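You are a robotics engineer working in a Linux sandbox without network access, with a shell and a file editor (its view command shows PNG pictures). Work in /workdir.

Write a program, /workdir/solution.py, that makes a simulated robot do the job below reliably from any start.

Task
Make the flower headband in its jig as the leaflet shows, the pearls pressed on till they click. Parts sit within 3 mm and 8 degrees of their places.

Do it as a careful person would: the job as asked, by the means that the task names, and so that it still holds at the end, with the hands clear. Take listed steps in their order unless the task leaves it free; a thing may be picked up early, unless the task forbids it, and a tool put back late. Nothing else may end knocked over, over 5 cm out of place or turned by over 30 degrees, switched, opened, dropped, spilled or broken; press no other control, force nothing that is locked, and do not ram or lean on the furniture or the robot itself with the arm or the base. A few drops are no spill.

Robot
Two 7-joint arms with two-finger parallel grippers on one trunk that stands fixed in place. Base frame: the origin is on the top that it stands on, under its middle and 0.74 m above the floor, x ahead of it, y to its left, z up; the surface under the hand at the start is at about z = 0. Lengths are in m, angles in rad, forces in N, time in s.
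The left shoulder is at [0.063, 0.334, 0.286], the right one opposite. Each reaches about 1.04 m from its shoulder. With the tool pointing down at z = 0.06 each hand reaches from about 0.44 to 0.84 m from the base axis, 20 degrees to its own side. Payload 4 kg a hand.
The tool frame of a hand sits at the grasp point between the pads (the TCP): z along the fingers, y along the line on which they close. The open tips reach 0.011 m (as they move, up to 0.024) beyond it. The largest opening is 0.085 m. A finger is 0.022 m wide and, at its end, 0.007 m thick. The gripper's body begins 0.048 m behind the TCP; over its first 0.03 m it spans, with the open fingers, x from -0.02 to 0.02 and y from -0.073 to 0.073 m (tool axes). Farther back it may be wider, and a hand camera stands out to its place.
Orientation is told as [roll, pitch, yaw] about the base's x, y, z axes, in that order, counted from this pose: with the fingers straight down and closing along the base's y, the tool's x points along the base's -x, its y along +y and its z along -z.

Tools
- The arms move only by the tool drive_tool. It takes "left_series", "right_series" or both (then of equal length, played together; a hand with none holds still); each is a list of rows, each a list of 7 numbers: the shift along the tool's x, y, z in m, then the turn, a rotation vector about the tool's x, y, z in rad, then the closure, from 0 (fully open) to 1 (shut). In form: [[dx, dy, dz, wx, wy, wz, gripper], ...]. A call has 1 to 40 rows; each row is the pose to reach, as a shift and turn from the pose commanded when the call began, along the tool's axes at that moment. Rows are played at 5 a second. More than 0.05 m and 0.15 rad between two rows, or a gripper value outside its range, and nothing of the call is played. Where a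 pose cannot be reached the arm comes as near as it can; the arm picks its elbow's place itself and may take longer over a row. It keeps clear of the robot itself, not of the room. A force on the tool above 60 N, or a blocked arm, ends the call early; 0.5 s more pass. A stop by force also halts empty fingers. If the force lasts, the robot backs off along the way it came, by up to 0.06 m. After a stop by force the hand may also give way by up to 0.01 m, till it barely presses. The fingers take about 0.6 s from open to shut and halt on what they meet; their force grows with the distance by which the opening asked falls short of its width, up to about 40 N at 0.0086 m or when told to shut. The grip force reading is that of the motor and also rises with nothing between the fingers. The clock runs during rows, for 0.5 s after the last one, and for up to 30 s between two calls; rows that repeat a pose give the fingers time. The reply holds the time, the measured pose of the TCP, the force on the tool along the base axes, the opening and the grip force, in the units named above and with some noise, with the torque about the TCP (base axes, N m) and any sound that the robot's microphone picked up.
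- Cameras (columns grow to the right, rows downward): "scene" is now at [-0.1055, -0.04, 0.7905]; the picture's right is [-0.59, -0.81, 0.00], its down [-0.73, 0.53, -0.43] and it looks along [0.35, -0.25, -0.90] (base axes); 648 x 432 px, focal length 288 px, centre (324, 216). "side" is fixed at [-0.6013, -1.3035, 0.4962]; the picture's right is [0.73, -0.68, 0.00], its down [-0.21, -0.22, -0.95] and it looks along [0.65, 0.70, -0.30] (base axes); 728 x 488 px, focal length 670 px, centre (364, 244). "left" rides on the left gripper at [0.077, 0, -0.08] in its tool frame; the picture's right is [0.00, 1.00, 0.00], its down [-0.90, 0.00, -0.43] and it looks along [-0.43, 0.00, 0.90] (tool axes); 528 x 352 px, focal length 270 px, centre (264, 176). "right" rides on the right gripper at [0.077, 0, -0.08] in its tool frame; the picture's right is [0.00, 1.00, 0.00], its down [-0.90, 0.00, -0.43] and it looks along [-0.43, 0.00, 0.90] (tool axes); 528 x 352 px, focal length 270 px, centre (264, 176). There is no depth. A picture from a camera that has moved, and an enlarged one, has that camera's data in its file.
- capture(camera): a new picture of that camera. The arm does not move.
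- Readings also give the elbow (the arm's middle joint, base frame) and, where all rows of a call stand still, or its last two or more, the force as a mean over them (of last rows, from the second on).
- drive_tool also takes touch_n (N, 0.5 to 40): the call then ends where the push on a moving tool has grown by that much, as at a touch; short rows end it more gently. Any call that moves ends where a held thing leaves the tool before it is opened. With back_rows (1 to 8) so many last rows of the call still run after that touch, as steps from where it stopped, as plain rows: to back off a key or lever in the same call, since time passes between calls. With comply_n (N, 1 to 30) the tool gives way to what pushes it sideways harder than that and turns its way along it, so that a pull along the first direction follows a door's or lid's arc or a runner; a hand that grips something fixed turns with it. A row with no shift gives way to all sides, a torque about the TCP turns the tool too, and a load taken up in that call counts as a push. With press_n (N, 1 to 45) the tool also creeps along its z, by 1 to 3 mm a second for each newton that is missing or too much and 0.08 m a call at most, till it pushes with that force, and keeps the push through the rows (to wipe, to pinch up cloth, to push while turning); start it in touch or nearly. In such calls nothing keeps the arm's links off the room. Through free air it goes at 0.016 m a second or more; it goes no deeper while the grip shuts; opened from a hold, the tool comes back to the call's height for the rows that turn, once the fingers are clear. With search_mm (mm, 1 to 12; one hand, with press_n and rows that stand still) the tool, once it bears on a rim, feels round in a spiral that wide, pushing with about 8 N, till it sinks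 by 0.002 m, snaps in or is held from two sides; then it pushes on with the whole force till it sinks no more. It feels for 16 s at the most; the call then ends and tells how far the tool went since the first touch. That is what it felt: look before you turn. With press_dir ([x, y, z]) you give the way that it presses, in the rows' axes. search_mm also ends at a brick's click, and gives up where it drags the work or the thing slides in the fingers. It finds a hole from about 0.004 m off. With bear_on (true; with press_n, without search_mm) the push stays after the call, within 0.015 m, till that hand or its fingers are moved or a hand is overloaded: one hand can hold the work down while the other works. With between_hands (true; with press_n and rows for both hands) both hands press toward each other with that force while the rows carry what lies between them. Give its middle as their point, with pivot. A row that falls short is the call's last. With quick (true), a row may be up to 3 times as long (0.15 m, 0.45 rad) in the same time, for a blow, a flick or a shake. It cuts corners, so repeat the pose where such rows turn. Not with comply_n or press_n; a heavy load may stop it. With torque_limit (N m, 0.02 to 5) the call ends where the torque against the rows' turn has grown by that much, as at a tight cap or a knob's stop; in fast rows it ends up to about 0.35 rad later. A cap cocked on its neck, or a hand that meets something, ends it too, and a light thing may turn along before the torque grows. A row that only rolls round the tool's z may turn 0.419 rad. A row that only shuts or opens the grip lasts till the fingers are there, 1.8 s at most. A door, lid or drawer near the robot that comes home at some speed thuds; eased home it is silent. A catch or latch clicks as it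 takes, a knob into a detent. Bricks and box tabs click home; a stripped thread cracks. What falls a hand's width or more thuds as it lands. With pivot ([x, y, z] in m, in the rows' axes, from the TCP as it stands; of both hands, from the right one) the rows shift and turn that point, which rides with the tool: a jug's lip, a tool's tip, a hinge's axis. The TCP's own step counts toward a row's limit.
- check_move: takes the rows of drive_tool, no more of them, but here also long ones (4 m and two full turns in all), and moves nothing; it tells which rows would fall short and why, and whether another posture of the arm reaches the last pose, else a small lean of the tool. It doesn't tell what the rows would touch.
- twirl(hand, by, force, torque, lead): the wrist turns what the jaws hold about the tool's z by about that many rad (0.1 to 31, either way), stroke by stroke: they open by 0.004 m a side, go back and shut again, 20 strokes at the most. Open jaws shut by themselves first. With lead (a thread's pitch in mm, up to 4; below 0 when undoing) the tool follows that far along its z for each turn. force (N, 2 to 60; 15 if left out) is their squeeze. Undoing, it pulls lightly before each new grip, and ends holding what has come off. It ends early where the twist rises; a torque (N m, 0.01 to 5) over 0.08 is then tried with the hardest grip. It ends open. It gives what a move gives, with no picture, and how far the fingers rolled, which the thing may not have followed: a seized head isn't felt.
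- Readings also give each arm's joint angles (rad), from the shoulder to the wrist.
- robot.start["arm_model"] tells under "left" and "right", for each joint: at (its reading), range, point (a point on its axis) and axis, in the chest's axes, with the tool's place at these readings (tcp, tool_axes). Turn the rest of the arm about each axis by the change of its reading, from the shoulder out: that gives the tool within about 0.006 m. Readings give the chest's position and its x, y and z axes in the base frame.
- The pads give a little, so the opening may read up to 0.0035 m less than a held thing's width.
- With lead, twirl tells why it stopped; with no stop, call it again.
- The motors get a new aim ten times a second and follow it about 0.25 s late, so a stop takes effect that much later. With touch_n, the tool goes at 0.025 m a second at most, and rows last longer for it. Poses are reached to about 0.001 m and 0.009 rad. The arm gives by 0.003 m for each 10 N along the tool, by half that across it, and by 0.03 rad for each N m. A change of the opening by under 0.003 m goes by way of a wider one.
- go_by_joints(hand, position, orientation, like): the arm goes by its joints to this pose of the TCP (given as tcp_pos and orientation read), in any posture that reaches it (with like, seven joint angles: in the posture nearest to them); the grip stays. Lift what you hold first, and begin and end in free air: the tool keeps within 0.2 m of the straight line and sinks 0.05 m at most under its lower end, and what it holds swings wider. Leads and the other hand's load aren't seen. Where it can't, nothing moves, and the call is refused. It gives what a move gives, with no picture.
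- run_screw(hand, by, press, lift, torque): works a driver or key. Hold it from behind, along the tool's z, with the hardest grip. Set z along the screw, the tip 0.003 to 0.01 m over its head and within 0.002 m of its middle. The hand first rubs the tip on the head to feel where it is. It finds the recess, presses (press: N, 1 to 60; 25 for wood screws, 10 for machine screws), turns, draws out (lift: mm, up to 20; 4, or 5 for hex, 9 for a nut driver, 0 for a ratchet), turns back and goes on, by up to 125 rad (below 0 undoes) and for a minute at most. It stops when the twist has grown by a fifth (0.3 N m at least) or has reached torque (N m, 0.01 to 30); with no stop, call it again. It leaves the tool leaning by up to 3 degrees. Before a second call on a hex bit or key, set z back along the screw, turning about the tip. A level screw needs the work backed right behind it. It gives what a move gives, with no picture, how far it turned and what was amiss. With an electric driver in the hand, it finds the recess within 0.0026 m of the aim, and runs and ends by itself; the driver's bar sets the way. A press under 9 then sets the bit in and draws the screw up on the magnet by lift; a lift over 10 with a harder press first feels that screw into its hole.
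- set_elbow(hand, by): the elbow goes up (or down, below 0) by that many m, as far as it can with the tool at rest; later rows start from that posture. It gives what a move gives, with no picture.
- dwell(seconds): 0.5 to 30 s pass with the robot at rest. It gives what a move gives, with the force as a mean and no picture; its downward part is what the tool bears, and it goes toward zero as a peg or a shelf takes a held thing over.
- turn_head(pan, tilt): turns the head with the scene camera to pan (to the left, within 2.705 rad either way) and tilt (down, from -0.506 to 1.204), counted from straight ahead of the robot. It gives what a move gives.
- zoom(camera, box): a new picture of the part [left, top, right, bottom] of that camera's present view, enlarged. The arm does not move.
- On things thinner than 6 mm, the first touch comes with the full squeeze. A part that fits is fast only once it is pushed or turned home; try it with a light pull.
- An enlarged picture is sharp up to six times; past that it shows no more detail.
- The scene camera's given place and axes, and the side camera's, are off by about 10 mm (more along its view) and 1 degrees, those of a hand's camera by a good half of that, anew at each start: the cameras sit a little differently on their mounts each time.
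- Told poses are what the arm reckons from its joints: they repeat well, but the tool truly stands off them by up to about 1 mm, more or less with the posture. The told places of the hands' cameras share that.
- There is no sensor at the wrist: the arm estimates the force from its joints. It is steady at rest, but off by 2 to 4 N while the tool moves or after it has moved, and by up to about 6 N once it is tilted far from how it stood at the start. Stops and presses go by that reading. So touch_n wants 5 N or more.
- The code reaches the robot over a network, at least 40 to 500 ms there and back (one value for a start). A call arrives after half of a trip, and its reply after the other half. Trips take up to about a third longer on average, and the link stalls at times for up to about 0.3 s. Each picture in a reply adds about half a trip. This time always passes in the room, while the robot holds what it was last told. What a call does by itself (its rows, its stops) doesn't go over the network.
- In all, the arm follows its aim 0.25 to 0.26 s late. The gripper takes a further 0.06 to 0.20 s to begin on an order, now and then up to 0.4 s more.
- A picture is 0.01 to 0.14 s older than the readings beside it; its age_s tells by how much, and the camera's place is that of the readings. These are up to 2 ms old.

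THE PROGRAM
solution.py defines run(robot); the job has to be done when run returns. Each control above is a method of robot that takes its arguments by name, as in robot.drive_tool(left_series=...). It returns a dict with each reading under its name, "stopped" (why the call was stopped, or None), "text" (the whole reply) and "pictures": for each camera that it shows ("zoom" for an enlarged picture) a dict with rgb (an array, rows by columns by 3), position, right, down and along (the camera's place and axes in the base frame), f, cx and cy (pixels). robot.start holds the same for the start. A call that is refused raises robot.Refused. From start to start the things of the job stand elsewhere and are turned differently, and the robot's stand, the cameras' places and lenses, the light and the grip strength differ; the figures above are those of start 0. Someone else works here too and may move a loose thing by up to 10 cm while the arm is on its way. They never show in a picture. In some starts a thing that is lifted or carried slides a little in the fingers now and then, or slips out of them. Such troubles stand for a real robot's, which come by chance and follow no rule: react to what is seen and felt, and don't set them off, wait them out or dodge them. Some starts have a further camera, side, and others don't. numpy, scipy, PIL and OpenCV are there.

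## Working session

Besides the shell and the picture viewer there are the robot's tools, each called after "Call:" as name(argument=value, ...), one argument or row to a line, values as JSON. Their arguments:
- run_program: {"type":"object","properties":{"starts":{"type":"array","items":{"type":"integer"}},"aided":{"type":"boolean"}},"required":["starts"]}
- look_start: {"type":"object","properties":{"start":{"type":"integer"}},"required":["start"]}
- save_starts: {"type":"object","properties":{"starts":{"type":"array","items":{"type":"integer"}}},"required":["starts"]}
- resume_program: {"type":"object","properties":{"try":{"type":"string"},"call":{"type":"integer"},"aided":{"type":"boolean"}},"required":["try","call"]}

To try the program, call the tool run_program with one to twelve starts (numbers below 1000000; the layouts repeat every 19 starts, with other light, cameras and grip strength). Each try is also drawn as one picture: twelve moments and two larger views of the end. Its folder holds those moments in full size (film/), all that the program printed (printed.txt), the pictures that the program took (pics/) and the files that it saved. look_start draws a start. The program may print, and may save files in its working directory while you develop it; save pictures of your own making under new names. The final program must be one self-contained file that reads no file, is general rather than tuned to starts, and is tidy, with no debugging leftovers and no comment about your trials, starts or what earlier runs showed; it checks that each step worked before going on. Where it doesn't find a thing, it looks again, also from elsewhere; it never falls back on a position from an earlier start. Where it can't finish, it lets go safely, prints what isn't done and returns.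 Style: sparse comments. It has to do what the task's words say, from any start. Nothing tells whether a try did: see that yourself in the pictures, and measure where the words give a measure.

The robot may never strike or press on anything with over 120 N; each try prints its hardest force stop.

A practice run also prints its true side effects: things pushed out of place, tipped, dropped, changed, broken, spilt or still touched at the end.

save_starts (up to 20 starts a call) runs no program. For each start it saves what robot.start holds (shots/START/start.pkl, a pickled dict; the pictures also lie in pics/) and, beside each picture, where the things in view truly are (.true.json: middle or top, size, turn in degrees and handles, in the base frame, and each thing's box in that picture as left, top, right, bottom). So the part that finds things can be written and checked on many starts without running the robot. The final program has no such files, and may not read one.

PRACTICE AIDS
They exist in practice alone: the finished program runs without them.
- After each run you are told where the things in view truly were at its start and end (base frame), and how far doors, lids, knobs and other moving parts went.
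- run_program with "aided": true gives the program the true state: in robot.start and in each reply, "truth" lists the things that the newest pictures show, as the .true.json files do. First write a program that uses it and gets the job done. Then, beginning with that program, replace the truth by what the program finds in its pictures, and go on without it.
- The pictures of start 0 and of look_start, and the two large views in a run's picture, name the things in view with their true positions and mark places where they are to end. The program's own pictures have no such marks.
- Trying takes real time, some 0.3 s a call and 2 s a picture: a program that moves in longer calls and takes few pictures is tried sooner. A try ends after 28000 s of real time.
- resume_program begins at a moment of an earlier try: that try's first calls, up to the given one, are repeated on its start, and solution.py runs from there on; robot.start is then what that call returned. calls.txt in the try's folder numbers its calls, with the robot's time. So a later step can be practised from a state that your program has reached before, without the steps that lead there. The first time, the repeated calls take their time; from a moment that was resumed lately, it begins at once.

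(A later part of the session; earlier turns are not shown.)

```bash
cd /workdir && ls && ls dev src runs && wc -l src/* && cat src/a_head.py src/b_view.py
```

```text
dev
pics
runs
shots
solution.py
src
start0
dev:
__pycache__
a.png
b.png
build.sh
cal003.npy
dbg.py
geo.py
lay.pkl
lay.py
lib0.py
mech.py
mont.py
scenes0.png
scenes12.png
scenes18.png
scenes6.png
sol.py
t1.py
t10.py
t2.py
t3.py
t4.py
t5.py
t6.py
t7.py
t8.py
t9.py
tail.py

runs:
002_start1
003_start1
004_start1
005_start1
007_start1
008_start1
009_start1
010_start7
011_start1

src:
a_head.py
b_view.py
c_fit.py
d_arm.py
e_plan.py
f_job.py
  111 src/a_head.py
  284 src/b_view.py
  143 src/c_fit.py
  128 src/d_arm.py
  166 src/e_plan.py
  428 src/f_job.py
 1260 total
"""Makes the flower headband in its jig: band, three layers of petal rings, three pearls."""
from collections import namedtuple
import itertools

import cv2
import numpy as np
from scipy.ndimage import map_coordinates
from scipy.optimize import least_squares
from scipy.spatial.transform import Rotation

pi = np.pi
deg = np.radians
UP = np.array([0.0, 0.0, 1.0])

# The kit. The jig and the band share a frame: origin in the arc's centre, x to the middle post.
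JIG_TOP = 0.012
PLATE = (-0.073, 0.094, -0.094, 0.094)
ARC_R, ARC_HALF_WIDTH, ARC_END = 0.062, 0.002, deg(138)
BAND_H, PAD_R, POST_R, POST_RING = 0.014, 0.0145, 0.0025, 0.077
POSTS = {'left': (deg(44), 0.032), 'middle': (0.0, 0.038), 'right': (deg(-44), 0.032)}
RING_H, PEARL_R, PEARL_FOOT = 0.006, 0.008, 0.006
BOARD_TOP, PEDESTAL = 0.012, 0.020
STRIP = (0.150, 0.045)
LEAFLET_W, LEAFLET_H, LEAFLET_LEAN = 0.42, 0.265, 0.125
WALL_BEHIND_JIG = 0.42

Ring = namedtuple('Ring', 'petals tip petal_half across')
RINGS = {
    'green': Ring(8, 0.0289, 0.0073, 0.0533), 'pink': Ring(6, 0.0244, 0.0080, 0.0437),
    'purple': Ring(5, 0.0212, 0.0068, 0.0380), 'blue': Ring(5, 0.0212, 0.0068, 0.0380),
    'white': Ring(8, 0.0161, 0.0040, 0.0295), 'yellow': Ring(6, 0.0146, 0.0046, 0.0266)}
HUES = {'green': (115, 35), 'pink': (335, 28), 'band': (335, 28), 'purple': (268, 24),
        'blue': (210, 17), 'yellow': (62, 20), 'wood': (31, 13)}

# The leaflet's steps 3 to 6. Each ring has a petal pointing to the jig's right.
STEPS = [('blue', 'right'), ('purple', 'left'), ('green', 'middle'),
         ('yellow', 'right'), ('yellow', 'left'), ('pink', 'middle'), ('white', 'middle'),
         ('pearl', 'right'), ('pearl', 'left'), ('pearl', 'middle')]
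PETAL_YAW = -pi / 2


class Trouble(Exception):
    pass


def wrap(a, period=2 * pi):
    return (a + period / 2) % period - period / 2


def norm(v):
    return np.linalg.norm(v, axis=-1)


def heading(a):
    return np.stack([np.cos(a), np.sin(a), np.zeros_like(a)], -1)


def turn(rotvec):
    return Rotation.from_rotvec(rotvec).as_matrix()


def frame(position=(0, 0, 0), rotation=None, yaw=0.0):
    T = np.eye(4)
    T[:3, :3] = turn(UP * yaw) if rotation is None else rotation
    T[:3, 3] = position
    return T


def inv(T):
    return frame(-T[:3, :3].T @ T[:3, 3], T[:3, :3].T)


def apply(T, points):
    return np.asarray(points) @ T[:3, :3].T + T[:3, 3]


def shifted(T, shift):
    return frame(T[:3, 3] + shift, T[:3, :3])


def nudged(T, step):
    return T @ frame(step[:3], turn(step[3:]))


def rotvec_of(T):
    return Rotation.from_matrix(T[:3, :3]).as_rotvec()


def step_to(start, end):
    gap = inv(start) @ end
    return np.r_[gap[:3, 3], rotvec_of(gap)]


def yaw_of(T):
    return np.arctan2(T[..., 1, 0] - T[..., 0, 1], T[..., 0, 0] + T[..., 1, 1])


def tilt_of(T):
    return np.arccos(np.clip(T[..., 2, 2], -1, 1))


def ramp(x, low, high):
    return np.clip((x - low) / (high - low), 0, 1)


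def post_foot(post):
    return POST_RING * heading(POSTS[post][0])


def post_tip(post):
    return post_foot(post) + UP * POSTS[post][1]


# ---------------------------------------------------------------- pictures

def grey_of(rgb):
    """The colour that this camera gives the grey table."""
    px = rgb[::3, ::3].reshape(-1, 3).astype(float)
    px = px[(px.min(1) > 50) & (px.max(1) < 250)]
    if len(px) < 100:
        return np.full(3, 170.0)
    chroma = np.log(px[:, [0, 2]] / px[:, [1]])
    centre = np.zeros(2)
    for radius in (0.25, 0.12, 0.06, 0.04):
        distance = norm(chroma - centre)
        near = distance <= max(radius, np.percentile(distance, 2))
        centre = np.median(chroma[near], 0)
    return np.exp([centre[0], 0, centre[1]]) * np.median(px[near, 1])


class View:
    """A picture with the camera's corrected pose, and maps of how much each pixel looks like a part."""

    def __init__(self, picture, grey, fix=np.zeros(6)):
        self.rgb = (picture['rgb'] / grey).astype(np.float32)
        u, _, vt = np.linalg.svd(np.array([picture['right'], picture['down'], picture['along']], float).T)
        self.told = frame(picture['position'], u @ vt)
        self.pose = nudged(self.told, fix)
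        self.f = picture['f']
        self.centre = np.array([picture['cx'], picture['cy']]) - 0.5
        self.size = np.array(self.rgb.shape[1::-1])
        self.hand = None
        self.maps = {}

    @property
    def eye(self):
        return self.pose[:3, 3]

    def project(self, points, pose=None):
        local = apply(inv(self.pose if pose is None else pose), points)
        return self.f * local[..., :2] / np.maximum(local[..., 2:], 1e-6) + self.centre

    def rays(self, pixels):
        xy = (np.asarray(pixels, float) - self.centre) / self.f
        return np.concatenate([xy, np.ones_like(xy[..., :1])], -1) @ self.pose[:3, :3].T

    def at_height(self, point, z):
        return self.eye + (point - self.eye) * (z - self.eye[2]) / (point[2] - self.eye[2])

    def inside(self, pixels, margin=1):
        return np.all((pixels >= margin) & (pixels <= self.size - 1 - margin), -1)

    def shows(self, points):
        seen = self.inside(self.project(points))
        return seen if self.hand is None else seen & ~behind_fingers(points, self.eye, *self.hand)

    def sample(self, name, pixels):
        return map_coordinates(self.map(name), [pixels[..., 1], pixels[..., 0]], order=1, mode='nearest')

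    def contrast(self, name, within, without):
        if name == 'any':
            return norm(np.stack([self.sample(k, within) - self.sample(k, without) for k in range(3)], -1))
        return self.sample(name, within) - self.sample(name, without)

    def map(self, name):
        if name not in self.maps:
            smooth = cv2.GaussianBlur(self.rgb, (0, 0), 0.7)
            low, high = smooth.min(2), smooth.max(2)
            if name in HUES:
                hue, saturation, _ = cv2.split(cv2.cvtColor(smooth, cv2.COLOR_RGB2HSV))
                middle, half = HUES[name]
                least = {'blue': 0.3, 'pink': 0.08, 'band': 0.08}.get(name, 0.15)
                value = (ramp(abs(wrap(hue - middle, 360)), half + 7, half - 7)
                         * ramp(saturation, least, least + 0.2) * ramp(high, 0.2, 0.4))
            elif name == 'white':
                value = np.maximum(2 * low - high, 0)
            else:
                value = np.sqrt(smooth[..., name])
            self.maps[name] = value.astype(np.float32)
        return self.maps[name]


def tip_reach(width):
    """How far the fingertips stand beyond the TCP at this opening."""
    return np.sqrt(0.0575 ** 2 - (width / 2 - 0.0056) ** 2) - 0.033


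def behind_fingers(points, eye, tool, width):
    to_tool = inv(tool)
    start, end = apply(to_tool, eye), apply(to_tool, points)
    rise = np.maximum(end[..., 2] - start[2], 1e-6)
    hidden = np.zeros(end.shape[:-1], bool)
    tip = tip_reach(width) + 0.002
    for z in np.linspace(tip, tip - 0.07, 15):
        p = start + (end - start) * np.minimum((z - start[2]) / rise, 1)[..., None]
        linkage = z < tip - 0.039
        inner, outer, half = (width / 2 - 0.008, 0.075, 0.021) if linkage else (width / 2 - 0.001, width / 2 + 0.016, 0.0125)
        hidden |= (p[..., 2] < tip) & (abs(p[..., 0]) < half) & (abs(p[..., 1]) > inner) & (abs(p[..., 1]) < outer)
    return hidden


class Plan:
    """A view laid flat on a level plane."""

    def __init__(self, view, z, centre, half, step, leaflet=None):
        self.view, self.step = view, step
        offsets = np.arange(-half, half, step)
        x, y = np.meshgrid(centre[0] + offsets, centre[1] + offsets)
        self.points = np.stack([x, y, np.full_like(x, z)], -1)
        self.pixels = view.project(self.points).astype(np.float32)
        self.known = view.inside(self.pixels)
        if leaflet is not None:
            self.known &= ~behind_leaflet(self.points, view.eye, leaflet)
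        self.grain = norm(view.eye - [centre[0], centre[1], z]) / view.f

    def map(self, name):
        image = self.view.map(name)
        if self.step > 1.5 * self.grain:
            image = cv2.GaussianBlur(image, (0, 0), 0.4 * self.step / self.grain)
        return cv2.remap(image, self.pixels[..., 0], self.pixels[..., 1], cv2.INTER_LINEAR) * self.known

    def mean(self, image, inner, outer):
        n = int(outer / self.step) + 1
        r = np.hypot(*np.mgrid[-n:n + 1, -n:n + 1]) * self.step
        kernel = ((r >= inner) & (r <= outer)).astype(np.float32)
        return cv2.filter2D(image.astype(np.float32), -1, kernel / kernel.sum(), borderType=cv2.BORDER_CONSTANT)

    def sample(self, image, points):
        cells = (points[..., :2] - self.points[0, 0, :2]) / self.step
        return map_coordinates(image.astype(np.float32), [cells[..., 1], cells[..., 0]], order=1)

    def peaks(self, score, least, apart, most=12):
        n = 2 * int(apart / self.step) + 1
        rows, cols = np.nonzero((score >= cv2.dilate(score, np.ones((n, n)))) & (score > least))
        found = []
        for i in np.argsort(-score[rows, cols]):
            p = self.points[rows[i], cols[i]]
            if all(norm(p - q) > apart for _, q in found):
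                found.append((float(score[rows[i], cols[i]]), p))
            if len(found) == most:
                break
        return found


def behind_leaflet(points, eye, leaflet):
    start, end = apply(inv(leaflet), eye), apply(inv(leaflet), points)
    normal = np.array([LEAFLET_H, 0, -LEAFLET_LEAN])
    a, b = start @ normal, end @ normal
    hit = start + (end - start) * (a / np.minimum(a - b, -1e-9))[..., None]
    return (b > -0.002) & (abs(hit[..., 1]) < LEAFLET_W / 2 + 0.012) & (hit[..., 2] < LEAFLET_H + 0.01)


# ---------------------------------------------------------------- finding things roughly

def turned(points, yaws):
    c, s = np.cos(yaws)[..., None], np.sin(yaws)[..., None]
    x, y, z = np.asarray(points, float).T
    return np.stack([c * x - s * y, s * x + c * y, z + 0 * c], -1)


def plate_edges(count=12):
    x0, x1, y0, y1 = PLATE
    t = np.linspace(0.06, 0.94, count)
    xs, ys, one = x0 + (x1 - x0) * t, y0 + (y1 - y0) * t, np.ones(count)
    sides = [(x0 * one, ys, pi), (x1 * one, ys, 0), (xs, y0 * one, -pi / 2), (xs, y1 * one, pi / 2)]
    return (np.vstack([np.c_[x, y, 0 * one] for x, y, _ in sides]),
            np.vstack([heading(a * one) for _, _, a in sides]))


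def spot_jig(view, centre, half):
    plan = Plan(view, JIG_TOP, centre, half, 0.0015)
    light = plan.map('white')
    ground = cv2.morphologyEx(light, cv2.MORPH_OPEN, np.ones((7, 7)))
    line = ramp((light - ground) / (ground + 0.2), 0.1, 0.35) * (ground > 0.3)
    line = cv2.dilate(line, np.ones((3, 3)))
    score = plan.mean(line, ARC_R - 0.0015, ARC_R + 0.0015) - 0.6 * (
        plan.mean(line, 0.025, 0.05) + plan.mean(line, 0.070, 0.076))
    yaws = deg(np.arange(0, 360, 2.0))
    angles = deg(np.arange(-178, 180, 4.0))
    pattern = np.where(abs(angles) < ARC_END, 1.0, -2.0) / np.sum(abs(angles) < ARC_END)
    edge, out = plate_edges()
    found = []
    for value, p in plan.peaks(score, 0.22, 0.03, 4):
        arc = plan.sample(line, p + turned(ARC_R * heading(angles), yaws)) @ pattern
        within, beyond = (plan.sample(ground, p + turned(edge + d * out, yaws)) for d in (-0.006, 0.010))
        fit = arc + 0.7 * np.mean(ramp((beyond - within) / (within + 0.1), 0.05, 0.2) * (within > 0.3), 1)
        if fit.max() > 0.6:
            found.append((fit.max(), frame(p, yaw=yaws[fit.argmax()])))
    return sorted(found, key=lambda item: -item[0])


def spot_leaflet(view, jig):
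    """The frame at the middle of the leaflet's lower edge, x pointing behind it."""
    across = np.linspace(-0.48, 0.48, 17) * LEAFLET_W
    up = np.linspace(0.1, 0.7, 7)[:, None] * [LEAFLET_LEAN, 0, LEAFLET_H]
    slope, side = np.array([LEAFLET_LEAN, 0, LEAFLET_H]) * 0.03, np.array([0, LEAFLET_W / 2, 0])
    foot = np.c_[0 * across, across, 0 * across]
    paper = np.vstack([foot + slope, up + 0.97 * side, up - 0.97 * side])
    around = np.vstack([foot - [0.008, 0, 0], up + 1.05 * side, up - 1.05 * side])
    light = cv2.dilate(view.map('white'), np.ones((3, 3)))

    def level(points, image):
        pixels = view.project(points)
        cols, rows = np.clip(pixels.round(), 0, view.size - 1).astype(int).transpose(3, 0, 1, 2)
        return np.where(view.inside(pixels), image[rows, cols], np.nan)

    best = np.array([0.2, 0.0, 0.0])
    for spans, steps in (((0.12, 0.2, 0.5), (0.008, 0.016, 0.04)), ((0.008, 0.016, 0.04), (0.002, 0.003, 0.008))):
        xs, ys, yaws = (np.arange(b - s, b + s + 1e-9, d) for b, s, d in zip(best, spans, steps))
        places = apply(jig, [(x, y, -JIG_TOP) for x in xs for y in ys])[:, None, None]
        rise = (level(places + turned(paper, yaws + yaw_of(jig)), light)
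                - level(places + turned(around, yaws + yaw_of(jig)), view.map('white')))
        score = np.mean(np.clip(np.nan_to_num(rise), -0.1, 0.25), -1) / 0.25
        i, k = np.unravel_index(score.argmax(), score.shape)
        best = np.array([xs[i // len(ys)], ys[i % len(ys)], yaws[k]])
    return score.max(), jig @ frame([best[0], best[1], -JIG_TOP], yaw=best[2])


def spot_band(view, centre, half, z, leaflet):
    plan = Plan(view, z + BAND_H / 2, centre, half, 0.002, leaflet)
    pink = plan.map('band')
    wide = cv2.dilate(pink, np.ones((3, 3)))
    yaws = deg(np.arange(0, 360, 2.0))
    circle = heading(deg(np.arange(0, 360, 45.0)))
    pads = np.vstack([post_foot(post) + 0.009 * circle for post in POSTS])
    arc = ARC_R * heading(np.linspace(-ARC_END, ARC_END, 40))
    clear = np.vstack([0.042 * circle, ARC_R * heading(deg(np.arange(152, 210, 8.0))),
                       0.082 * heading(deg(np.r_[-22, 22, 75:290:30]))])
    found = []
    for _, p in plan.peaks(plan.mean(wide, 0.059, 0.065) - plan.mean(wide, 0, 0.045), 0.25, 0.02, 4):
        fit = sum(weight * plan.sample(image, p + turned(points, yaws)).mean(1)
                  for weight, image, points in ((0.5, pink, pads), (0.5, wide, arc), (-1, pink, clear)))
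        if fit.max() > 0.45:
            found.append((fit.max(), frame([p[0], p[1], z], yaw=yaws[fit.argmax()])))
    return sorted(found, key=lambda item: -item[0])


def spot_rings(view, kind, centre, half, z, leaflet):
    ring = RINGS[kind]
    plan = Plan(view, z, centre, half, max(0.001, half / 300), leaflet)
    like = plan.map(kind)
    inner = plan.mean(like, 0.0045, 0.68 * ring.tip)
    score = inner - plan.mean(like, 1.15 * ring.tip, 1.5 * ring.tip)
    if kind == 'white':
        score = np.tanh(score / 0.6) * (plan.mean(plan.known, 0, 1.2 * ring.tip) > 0.95)
    angles = np.linspace(0, 2 * pi, 120, endpoint=False)
    found = []
    for value, p in plan.peaks(score, 0.3, ring.tip):
        circles = ring.tip * np.array([0.76, 0.84, 0.92])[:, None, None] * heading(angles)
        around = plan.sample(like, p + circles).mean(0)
        petals = np.mean((around - around.mean()) * np.exp(1j * ring.petals * angles))
        clarity = abs(petals) / (around.std() + 0.02)
        if clarity > 0.3:
            found.append((value * clarity, frame(p, yaw=np.angle(petals) / ring.petals)))
    return sorted(found, key=lambda item: -item[0])


def spot_pearls(view, centre, half, z, leaflet):
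    plan = Plan(view, z, centre, half, max(0.001, half / 300), leaflet)
    light = plan.map('white')
    score = plan.mean(light, 0, 0.006) - plan.mean(light, 0.011, 0.015)
    circle = heading(np.linspace(0, 2 * pi, 24, endpoint=False))
    found = []
    for _, p in plan.peaks(score * (plan.mean(plan.known, 0, 0.012) > 0.95), 0.15, 0.012, 30):
        body = np.percentile(plan.sample(light, p + np.vstack([r * circle for r in (0, 0.0025, 0.005)])), 15)
        rise = body - np.percentile(plan.sample(light, p + 0.0125 * circle), 75)
        if rise > 0.1 and body > 0.7:
            found.append((rise, frame(p)))
    return sorted(found, key=lambda item: -item[0])


def spot_strip(view, centre, half, leaflet):
    """The pearls on their narrow wooden strip."""
    plan = Plan(view, JIG_TOP, centre, half, 0.002, leaflet)
    wood = cv2.morphologyEx((plan.map('wood') > 0.5).astype(np.uint8), cv2.MORPH_CLOSE, np.ones((5, 5)))
    found = []
    for outline in cv2.findContours(wood, cv2.RETR_EXTERNAL, cv2.CHAIN_APPROX_SIMPLE)[0]:
        (col, row), sides, _ = cv2.minAreaRect(outline)
        if np.all(abs(np.sort(sides)[::-1] * plan.step - STRIP) < (0.02, 0.016)):
            middle = plan.points[int(row), int(col)]
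            pearls = [item for item in spot_pearls(view, middle, 0.1, PEDESTAL + PEARL_FOOT, leaflet)
                      if cv2.pointPolygonTest(cv2.convexHull(outline), tuple(
                          (item[1][:2, 3] - plan.points[0, 0, :2]) / plan.step), True) > -4]
            found = max(found, pearls, key=len)
    return found
```

```bash
cd /workdir && cat src/c_fit.py src/d_arm.py
```

```text
# ---------------------------------------------------------------- measuring things exactly

Shape = namedtuple('Shape', 'feature outline')
Fit = namedtuple('Fit', 'pose share count fix')


def prism(points, normals, low, high):
    def outline(eye):
        away = np.sum((points - eye) * normals, 1) > 0
        return points + UP * np.where(away, high, low)[:, None], normals, np.cross(UP, normals)
    return outline


def band_shape():
    arc = heading(np.linspace(-ARC_END + 0.03, ARC_END - 0.03, 130))
    rim = heading(np.linspace(-2.2, 2.2, 50))
    points = [(ARC_R + ARC_HALF_WIDTH) * arc, (ARC_R - ARC_HALF_WIDTH) * arc]
    normals = [arc, -arc]
    free = np.all([norm(points[0] - post_foot(post)) > PAD_R + 0.002 for post in POSTS], 0)
    points[0], normals[0] = points[0][free], arc[free]
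    for post, (angle, _) in POSTS.items():
        normals.append(turned(rim, np.array(angle)))
        points.append(post_foot(post) + PAD_R * normals[-1])
    for side in (1, -1):
        points.append((ARC_R + np.linspace(-0.001, 0.001, 6))[:, None] * heading(side * ARC_END))
        normals.append(np.tile(heading(side * (ARC_END + pi / 2)), (6, 1)))
    return Shape('band', prism(np.vstack(points), np.vstack(normals), 0.0005, BAND_H - 0.0005))


def ring_shape(kind):
    ring = RINGS[kind]
    cap = heading(np.linspace(-1.35, 1.35, 17))
    yaws = np.arange(ring.petals) * 2 * pi / ring.petals
    points = turned(cap * ring.petal_half + [ring.tip - ring.petal_half, 0, 0], yaws).reshape(-1, 3)
    normals = turned(cap, yaws).reshape(-1, 3)

    def outline(eye):
        # The rounded edge is half an ellipse in section; the outline runs where the sight line grazes it.
        sight = points - eye
        slope = np.sum(sight * normals, 1) / abs(sight[:, 2])
        wide, high = 0.6 * ring.petal_half, 0.36 * RING_H
        angle = np.arctan2(high * slope, wide)
        grazed = points + normals * (wide * (np.cos(angle) - 1))[:, None] + UP * (high * np.sin(angle))[:, None]
        return grazed, normals, np.cross(UP, normals)
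    return Shape(kind, outline)


def pearl_outline(eye):
    sight = eye / norm(eye)
    u = np.cross(sight, np.eye(3)[np.argmin(abs(sight))])
    u /= norm(u)
    normals = heading(np.linspace(0, 2 * pi, 72, endpoint=False))[:, :2] @ [u, np.cross(sight, u)]
    return PEARL_R * normals / np.sqrt(1 - (PEARL_R / norm(eye)) ** 2), normals, np.cross(sight, normals)


def arc_shape():
    arc = heading(np.linspace(-ARC_END + 0.06, ARC_END - 0.06, 110))
    normals = np.vstack([arc, -arc])
    return Shape('white', prism(ARC_R * np.vstack([arc, arc]) + ARC_HALF_WIDTH * normals, normals, 0, 0))


def plate_outline(eye):
    edge, out = plate_edges(24)
    away = np.sum((edge - eye) * out, 1) > 0
    return edge[away], -out[away], np.cross(UP, out[away])


SHAPES = {'arc': arc_shape(), 'plate': Shape('white', plate_outline), 'band': band_shape(),
          'pearl': Shape('white', pearl_outline), **{kind: ring_shape(kind) for kind in RINGS}}
CAMERA_DOUBT = np.array([0.005, 0.005, 0.008, 0.012, 0.012, 0.012])


def find_edges(view, shape, pose, reach, covered):
    """Seeks the shape's outline within reach of where the pose puts it."""
    local, normals, tangents = shape.outline(apply(inv(pose), view.eye))
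    points = apply(pose, local)
    shown = view.shows(points) & ~hidden_by(points, view.eye, covered)
    local, points, normals, tangents = local[shown], points[shown], normals[shown], tangents[shown]
    pixels = view.project(points)
    along = view.project(apply(pose, local + 1e-4 * tangents)) - pixels
    across = np.c_[along[:, 1], -along[:, 0]] / norm(along)[:, None]
    gain = np.sum(across * (view.project(apply(pose, local + 1e-4 * normals)) - pixels), 1)
    across *= np.sign(gain)[:, None]
    metres = norm(points - view.eye) / view.f
    steps = np.linspace(-1, 1, 61)
    span = np.maximum(reach / metres, 3.0)[:, None]
    probes = pixels[:, None] + (span * steps)[..., None] * across[:, None]
    gap = np.maximum(span / 20, 1.5)[..., None] * across[:, None]
    drop = view.contrast(shape.feature, probes - gap, probes + gap)
    best = np.argmax(drop * (1 - 0.4 * steps ** 2), 1)
    peak = drop[np.arange(len(best)), best]
    weight = np.maximum(drop - 0.6 * peak[:, None], 0) * (abs(steps - steps[best][:, None]) * span < np.maximum(span / 10, 2))
    offset = span[:, 0] * (weight @ steps) / (weight.sum(1) + 1e-9)
    found = pixels + offset[:, None] * across
    good = (peak > 0.08) & (best > 0) & (best < len(steps) - 1) & view.inside(found, 2)
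    return local[good], found[good], across[good] * metres[good, None], len(local)


def hidden_by(points, eye, discs):
    hidden = np.zeros(len(points), bool)
    for centre, radius in discs:
        cross = eye + (points - eye) * ((centre[2] - eye[2]) / (points[:, 2] - eye[2]))[:, None]
        hidden |= norm(cross - centre) < radius
    return hidden


def refine(kind, views, pose, spread, reach=0.003, least=0.0007, about=None, fix=None, covered=(), shaded=False):
    """Fits a part's pose to its outline in the views; with fix, the camera's mounting too.

    spread is the doubt about the given pose, in its own axes or those of about: three shifts and three turns.
    """
    shape = SHAPES[kind]
    if shaded and shape.feature == 'white':
        shape = shape._replace(feature='any')
    about = pose if about is None else about
    doubt = np.maximum(np.r_[spread, CAMERA_DOUBT if fix is not None else []], 1e-7)
    x = np.r_[np.zeros(6), fix if fix is not None else []] / doubt

    def moved(x):
        return nudged(about, (x * doubt)[:6]) @ inv(about) @ pose

    def misses(x, edges):
        part, out = moved(x), []
        for view, (local, found, across, _) in zip(views, edges):
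            camera = view.pose if fix is None else nudged(view.told, (x * doubt)[6:])
            out.append(np.sum((view.project(apply(part, local), camera) - found) * across, 1))
        return np.concatenate(out)

    for window in np.maximum(reach * np.array([1, 0.6, 0.3, 0, 0]), least):
        edges = [find_edges(view, shape, moved(x), window, covered) for view in views]
        trust = np.concatenate([np.full(len(e[0]), min(1, 30 / max(len(e[0]), 1))) for e in edges]) / 1e-4 ** 2
        for scale in (window / 2, window / 3, window / 4, window / 4):
            miss = misses(x, edges)
            slopes = np.stack([misses(x + 1e-3 * e, edges) - miss for e in np.eye(len(x))], 1) / 1e-3
            weighted = slopes.T * trust / (1 + (miss / scale) ** 2) ** 2
            x = x - np.linalg.solve(weighted @ slopes + np.eye(len(x)), weighted @ miss + x)
        if fix is not None:
            for view in views:
                view.pose = nudged(view.told, (x * doubt)[6:])
    count = int(np.sum(abs(misses(x, edges)) < 0.0004))
    return Fit(moved(x), count / max(sum(e[3] for e in edges), 20), count, (x * doubt)[6:])


# ---------------------------------------------------------------- the arms

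DOWN = np.diag([-1.0, 1.0, -1.0, 1.0])
MOUNT = frame([0.077, 0, -0.0804], turn([0, deg(-25.5), 0]) @ turn(UP * pi / 2))
WRIST = np.array([0, 0, -0.3095, 1])
NEAREST, FARTHEST, MOST_TWIST = 0.257, 0.722, 2.85
FULL_OPENING, FINGER_HALF = 0.085, 0.011


def pointing(position, yaw, lean=0.0):
    """The tool's pose with the fingers down, leaning about the line on which they close."""
    return frame(position, turn(UP * yaw) @ turn([0, lean, 0])) @ DOWN


def line(start, end, stride=0.04):
    step = step_to(start, end)
    count = int(max(norm(step[:3]) / stride, norm(step[3:]) / 0.13)) + 1
    return [nudged(start, step * (i + 1) / count) for i in range(count)]


def zoom_box(picture, camera, centre, radius):
    local = apply(inv(camera), centre)
    size = np.array(picture['rgb'].shape[1::-1])
    half = size / size[1] * np.clip(picture['f'] * radius / local[2], size[1] / 12, size[1] / 2)
    middle = np.clip(picture['f'] * local[:2] / local[2] + [picture['cx'], picture['cy']], half, size - half)
    return np.r_[middle - half, middle + half].tolist()


class Arm:
    def __init__(self, robot, side):
        self.robot, self.side = robot, side
        self.outward = 1 if side == 'left' else -1
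        start = robot.start
        points = start['arm_model'][side]['point']
        self.shoulder = np.add(start['chest position'], [points[0][0], points[0][1], points[1][2]])
        self.picture = start['pictures'][side]
        self.grey, self.fix = grey_of(self.picture['rgb']), np.zeros(6)
        self.offset, self.looks = np.zeros(3), 0
        self.read(start)
        self.mount = inv(self.pose) @ View(self.picture, self.grey).told
        if norm(step_to(MOUNT, self.mount)) < 0.006:
            self.mount = MOUNT
        self.aim, self.moves_since_stop = self.pose, 1
        self.opening = FULL_OPENING
        self.jig = None
        self.heard = ''

    def read(self, reply):
        side = self.side
        rotation = Rotation.from_euler('xyz', reply[side + '_orientation']).as_matrix()
        self.pose = frame(self.offset + reply[side + '_tcp_pos'], rotation) @ DOWN
        self.width, self.force = reply[side + '_width'], np.array(reply[side + '_ft_force'])
        self.joints, self.elbow = reply[side + '_joint angles'], np.array(reply[side + '_elbow'])

    def bearing(self, poses):
        out = (poses @ WRIST)[..., :3] - self.shoulder
        return np.arctan2(out[..., 1], out[..., 0])

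    def twist(self, poses):
        """About the last joint's angle: 0 with the camera facing the arm's own foot."""
        return wrap(yaw_of(poses @ DOWN) - self.bearing(poses) - pi)

    def present_twist(self):
        joint = -self.outward * self.joints[6]
        return joint + wrap(self.twist(self.aim) - joint)

    def rows(self, poses):
        closure = float(np.clip(1 - self.opening / FULL_OPENING, 0, 1))
        return {self.side + '_series': [[*step_to(self.aim, pose).tolist(), closure] for pose in poses]}

    def can_follow(self, poses):
        picks = np.unique(np.linspace(0, len(poses) - 1, 40).round().astype(int))
        try:
            reply = self.robot.check_move(**self.rows([poses[i] for i in picks]))
        except self.robot.Refused:
            return False
        return 'every row is in reach' in reply['text']

    def drive(self, poses, **options):
        """Plays the poses and tells whether the tool got to the last one."""
        for part in np.array_split(np.array(poses), (len(poses) + 21) // 22):
            start = self.aim
            reply = self.robot.drive_tool(**self.rows(part), **options)
            self.read(reply)
            self.heard += str(reply.get('heard', ''))
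            miss = self.pose[:3, 3] - part[-1][:3, 3]
            if reply['stopped'] and 'touch_n' in options and 'line' in reply['stopped']:
                way = part[-1][:3, 3] - start[:3, 3]
                self.aim, self.moves_since_stop = shifted(part[-1], way * (miss @ way) / (way @ way)), 2
                return False
            if reply['stopped'] or 'press_n' in options or norm(miss) > 0.008 or norm(step_to(self.pose, part[-1])[3:]) > 0.04:
                self.aim, self.moves_since_stop = self.pose, 1
                return False
            self.aim = part[-1]
            if not options and norm(self.aim[:3, 3] - start[:3, 3]) > 0.01:
                # The commanded pose isn't told after a stop; the readings of free moves average out to it.
                self.moves_since_stop = min(self.moves_since_stop + 1, 30)
                self.aim = shifted(self.aim, miss / self.moves_since_stop)
        return True

    def go(self, pose, stride=0.04, **options):
        return self.drive(line(self.aim, pose, stride) + [pose], **options)

    def rise(self, by, stride=0.015, **options):
        return self.go(shifted(self.aim, UP * by), stride, **options)

    def set_opening(self, opening):
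        self.opening = min(opening, FULL_OPENING)
        self.drive([self.aim] * 3)

    def raise_elbow(self):
        self.read(self.robot.set_elbow(hand=self.side, by=0.3))

    def look(self, centre=None, radius=None):
        if centre is None:
            picture = self.robot.capture(camera=self.side)['pictures'][self.side]
        else:
            box = zoom_box(self.picture, nudged(self.pose @ self.mount, self.fix), centre, radius)
            picture = self.robot.zoom(camera=self.side, box=box)['pictures']['zoom']
        view = View(picture, self.grey, self.fix)
        view.hand = (view.told @ inv(self.mount), self.width)
        # The tool's readings stand a little off the camera's; everything is reckoned by the camera's.
        self.looks += 1
        self.offset = self.offset + (view.hand[0] - self.pose)[:3, 3] / self.looks
        self.pose = view.hand[0]
        return view
```

```bash
cd /workdir && cat src/e_plan.py
```

```text
# ---------------------------------------------------------------- planning

Grip = namedtuple('Grip', 'hold width gape dip cost')
Choice = namedtuple('Choice', 'arm grip goal')
LEANS = deg([0, 6, -6, 12, -12, 18, -18, 24, -24])
HOVER, CARRY_Z, PARK_Z = 0.06, 0.068, 0.40
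LEAST_CLEARANCE = 0.008


def foot_of(kind):
    return {'band': 0.0, 'pearl': PEARL_FOOT}.get(kind, RING_H / 2)


def radius_of(kind):
    return RINGS[kind].tip if kind in RINGS else {'band': POST_RING + PAD_R, 'pearl': PEARL_R}[kind]


def hand_spheres(opening, band_hold=None):
    spheres = [(0.08, 0, -0.092, 0.022), (0, 0, -0.11, 0.05), (0, 0, -0.19, 0.05), (0, 0, -0.29, 0.065)]
    for side in (1, -1):
        spheres += [(0, side * (opening / 2 + 0.005), 0.008, 0.015), (0, side * (0.034 + opening / 5), -0.045, 0.024)]
    if band_hold is not None:
        arc = ARC_R * heading(np.linspace(-ARC_END, ARC_END, 13))
        spheres += [(*apply(inv(band_hold), p), 0.003) for p in arc]
        spheres += [(*apply(inv(band_hold), post_foot(post)), PAD_R) for post in POSTS]
    return np.array(spheres)


def grips_for(kind, room_below, square=0.0):
    """Ways to hold a part, each with the tool's pose in the part's frame and the fingertips' dip below its foot."""
    if kind == 'band':
        centre, deepest = BAND_H / 2, -0.0015
        spots = [((ARC_R - 0.0005) * heading(a), a + pi / 2 + flip, 0.005, 0.019, 0.25 if abs(a) < 0.5 else 0)
                 for a in deg([-92, -81, -70, -22, 22, 70, 81, 92]) for flip in (0, pi)]
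        spots += [(post_foot(post), POSTS[post][0] + flip, 2 * PAD_R, 0.042, 1.5) for post in POSTS for flip in (0, pi)]
    elif kind == 'pearl':
        centre, deepest = 0.0, -0.001
        spots = [(np.zeros(3), a, 2 * PEARL_R, 2 * PEARL_R + 0.012, 0) for a in deg(np.arange(0, 360, 15))]
    else:
        centre, deepest = 0.0, min(0.0055, room_below - 0.0012)
        across = RINGS[kind].across
        spots = [(np.zeros(3), square + a, across, across + 0.012, 0) for a in deg(np.arange(0, 360, 36))]
    grips = []
    for (point, yaw, width, gape, cost), lean in itertools.product(spots, LEANS):
        slant = abs(np.sin(lean))
        # A thin grip moves toward the fingertips' lower corner when the tool leans.
        aside = 0.005 * np.sign(lean) if kind != 'band' and deepest < 0 else 0.0
        corner = (FINGER_HALF - abs(aside)) * slant
        dip = min(deepest, 0.002 + corner)
        depth = (centre + foot_of(kind) + dip - corner) / np.cos(lean)
        hold = nudged(pointing(point + UP * centre, yaw, lean), np.array([aside, 0, depth - tip_reach(width), 0, 0, 0]))
        grips.append(Grip(hold, width, gape, dip, cost + (8 * slant if deepest < 0.002 else 0) * slant))
    return grips


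def finger_room(poses, gape, tip_z, discs):
    """The least distance from the fingertips to the discs (centre of the top, radius) that reach their height."""
    least = np.full(len(poses), 1.0)
    tips = poses @ [0, 0, tip_reach(gape), 1]
    yaw = yaw_of(poses @ DOWN)
    for centre, radius in discs:
        if centre[2] > tip_z - 0.0005:
            out = centre - tips[:, :3]
            along, across = (abs(np.sum(out * heading(yaw + a), 1)) for a in (0, pi / 2))
            gap = np.hypot(np.maximum(along - FINGER_HALF, 0), np.maximum(abs(across - gape / 2 - 0.005) - 0.005, 0))
            least = np.minimum(least, gap - radius)
    return least


class Room:
    """What the hands must keep clear of: the head's mast, the arms' feet, the leaflet and the wall."""

    def __init__(self, arms):
        self.columns = [(0, 0, 0.055, 0.07), (0, 0, 0.035, 1.0)] + [(*arm.shoulder[:2], 0.06, 0.36) for arm in arms]
        self.jig = self.leaflet = None
        self.pan = 0.0

    def clearance(self, poses, spheres):
        points = np.einsum('nij,sj->nsi', poses[:, :3, :3], spheres[:, :3]) + poses[:, None, :3, 3]
        plates = [(*(d * heading(self.pan))[:2], 0.04, 0.13) for d in (0.035, -0.055)]
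        gaps = [np.maximum(norm(points[..., :2] - (x, y)) - radius, points[..., 2] - top)
                for x, y, radius, top in self.columns + plates]
        if self.jig is not None:
            gaps.append(WALL_BEHIND_JIG - apply(inv(self.jig), points)[..., 0])
            x, y, z = np.moveaxis(apply(inv(self.leaflet), points), -1, 0)
            before = (z * LEAFLET_LEAN - x * LEAFLET_H) / np.hypot(LEAFLET_LEAN, LEAFLET_H)
            gaps.append(np.max([before, abs(y) - LEAFLET_W / 2, z - LEAFLET_H], 0) - 0.005)
        return np.min(np.min(gaps, 0) - spheres[:, 3], 1)

    def strain(self, arm, poses, spheres):
        """How awkward each pose is for the arm; infinite where it won't do."""
        span = norm((poses @ WRIST)[:, :3] - arm.shoulder)
        twist, clear = abs(arm.twist(poses)), self.clearance(poses, spheres)
        cost = (ramp(span, 0.285, NEAREST) + ramp(span, 0.66, FARTHEST) + ramp(twist, 1.8, MOST_TWIST)
                + 3 * ramp(clear, 0.035, LEAST_CLEARANCE) + 4 * tilt_of(poses @ DOWN))
        fine = (span > NEAREST) & (span < FARTHEST) & (twist < MOST_TWIST) & (clear > LEAST_CLEARANCE)
        return np.where(fine & (abs(arm.bearing(poses)) < 2.6), cost, np.inf)

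    def routes(self, arm, start, end, spheres, twist=None):
        """Clear ways between two poses in free air, swinging round the arm's foot; the best first."""
        ends = np.array([start, end])
        twists, bearings = arm.twist(ends), arm.bearing(ends)
        twists[0] = twists[0] if twist is None else twist
        radii, heights = norm((ends @ WRIST)[:, :2] - arm.shoulder[:2]), ends[:, 2, 3]
        leans = [rotvec_of(frame(yaw=-yaw_of(T @ DOWN)) @ T @ DOWN) for T in ends]
        t = np.linspace(0, 1, 200)
        bearing = np.interp(t, [0, 1], bearings)
        yaw = bearing + np.interp(t, [0, 1], twists) + pi
        rotations = (Rotation.from_rotvec(yaw[:, None] * UP)
                     * Rotation.from_rotvec(leans[0] + t[:, None] * (leans[1] - leans[0])))
        poses = np.tile(np.eye(4), (len(t), 1, 1))
        poses[:, :3, :3] = rotations.as_matrix() @ DOWN[:3, :3]
        to_wrist = poses[:, :3, :3] @ WRIST[:3]
        share = np.clip(0.1 / (abs(bearings[1] - bearings[0]) * radii.mean() + 1e-6), 0.25, 0.5)
        middle = np.sin(pi / 2 * ramp(np.minimum(t, 1 - t), 0, share))
        climb = ramp(t, 0, 2 * share) if heights[1] > heights[0] else ramp(t, 1 - 2 * share, 1)
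        least = min(0.015, self.clearance(ends, spheres).min() - 0.003)
        found = []
        for arch, bulge in itertools.product((0, 0.06, 0.15, 0.28), (0, -0.04, 0.04, -0.1, 0.1, -0.2, -0.35)):
            z = heights[0] + (heights[1] - heights[0]) * climb + arch * middle
            above = z + to_wrist[:, 2] - arm.shoulder[2]
            inner, outer = (np.sqrt(np.maximum(span ** 2 - above ** 2, 0.2 ** 2)) for span in (NEAREST, FARTHEST))
            radius = np.interp(t, [0, 1], radii) + bulge * middle
            radius += (np.clip(radius, inner, outer) - radius) * ramp(np.minimum(t, 1 - t), 0, 0.1)
            poses[:, :3, 3] = arm.shoulder + radius[:, None] * heading(bearing) - to_wrist
            poses[:, 2, 3] = z
            clear = self.clearance(poses[::3], spheres).min()
            if clear > least:
                strides = np.maximum(norm(np.diff(poses[:, :3, 3], axis=0)) / 0.04,
                                     (rotations[:-1].inv() * rotations[1:]).magnitude() / 0.115)
                way = np.r_[0, np.cumsum(strides)]
                picks = np.searchsorted(way, np.linspace(0, way[-1], int(way[-1]) + 2)[1:] - 1e-9)
                length = norm(np.diff(poses[:, :3, 3], axis=0)).sum()
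                found.append((length + 2 * arch + 10 * max(0.035 - clear, 0), list(poses[picks[:-1]]) + [end]))
        return [poses for _, poses in sorted(found, key=lambda item: item[0])]

    def viewpoints(self, arm, target, distance, sight=(0, -0.3), twist=None):
        """Poses from which the arm's camera sees the target in the given direction of its picture; the best first."""
        ray = np.array([*sight, 1.0])
        offset = apply(arm.mount, distance * ray / norm(ray))
        poses = np.array([pointing(np.zeros(3), yaw, lean) for yaw in deg(np.arange(0, 360, 15)) for lean in LEANS])
        poses[:, :3, 3] = target - poses[:, :3, :3] @ offset
        wanted = arm.present_twist() if twist is None else twist
        cost = self.strain(arm, poses, hand_spheres(arm.opening)) + (0.3 if twist is None else 2) * abs(arm.twist(poses) - wanted)
        return [(cost[i], poses[i]) for i in np.argsort(cost) if np.isfinite(cost[i])]

    def choices(self, arms, kind, pose, grips, goals, discs, busy):
        """Arm, grip and goal for moving a part; the least awkward first."""
        found = []
        goals = np.array(goals)
        for arm, grip in itertools.product(arms, grips):
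            pick, puts = (pose @ grip.hold)[None], goals @ grip.hold
            spheres = hand_spheres(grip.gape)
            cost = max(self.strain(arm, np.vstack([pick, [shifted(pick[0], UP * HOVER)]]), spheres))
            if np.isinf(cost):
                continue
            cost = cost + np.maximum(self.strain(arm, puts, spheres),
                                     self.strain(arm, np.array([shifted(T, UP * HOVER) for T in puts]), spheres))
            cost += 6 * ramp(finger_room(pick, grip.gape, pose[2, 3] - foot_of(kind) - grip.dip, discs), 0.003, -0.001)
            cost += 6 * ramp(finger_room(puts, grip.width + 0.008, goals[0, 2, 3] - foot_of(kind), discs), 0.003, -0.001)
            cost += grip.cost + 0.15 * abs(arm.twist(puts) - arm.twist(pick))
            cost += 0.1 * abs(arm.twist(pick) - arm.present_twist()) if arm is busy else 0.7
            found += [(c, Choice(arm, grip, goal)) for c, goal in zip(cost, goals) if np.isfinite(c)]
        return sorted(found, key=lambda item: item[0])
```

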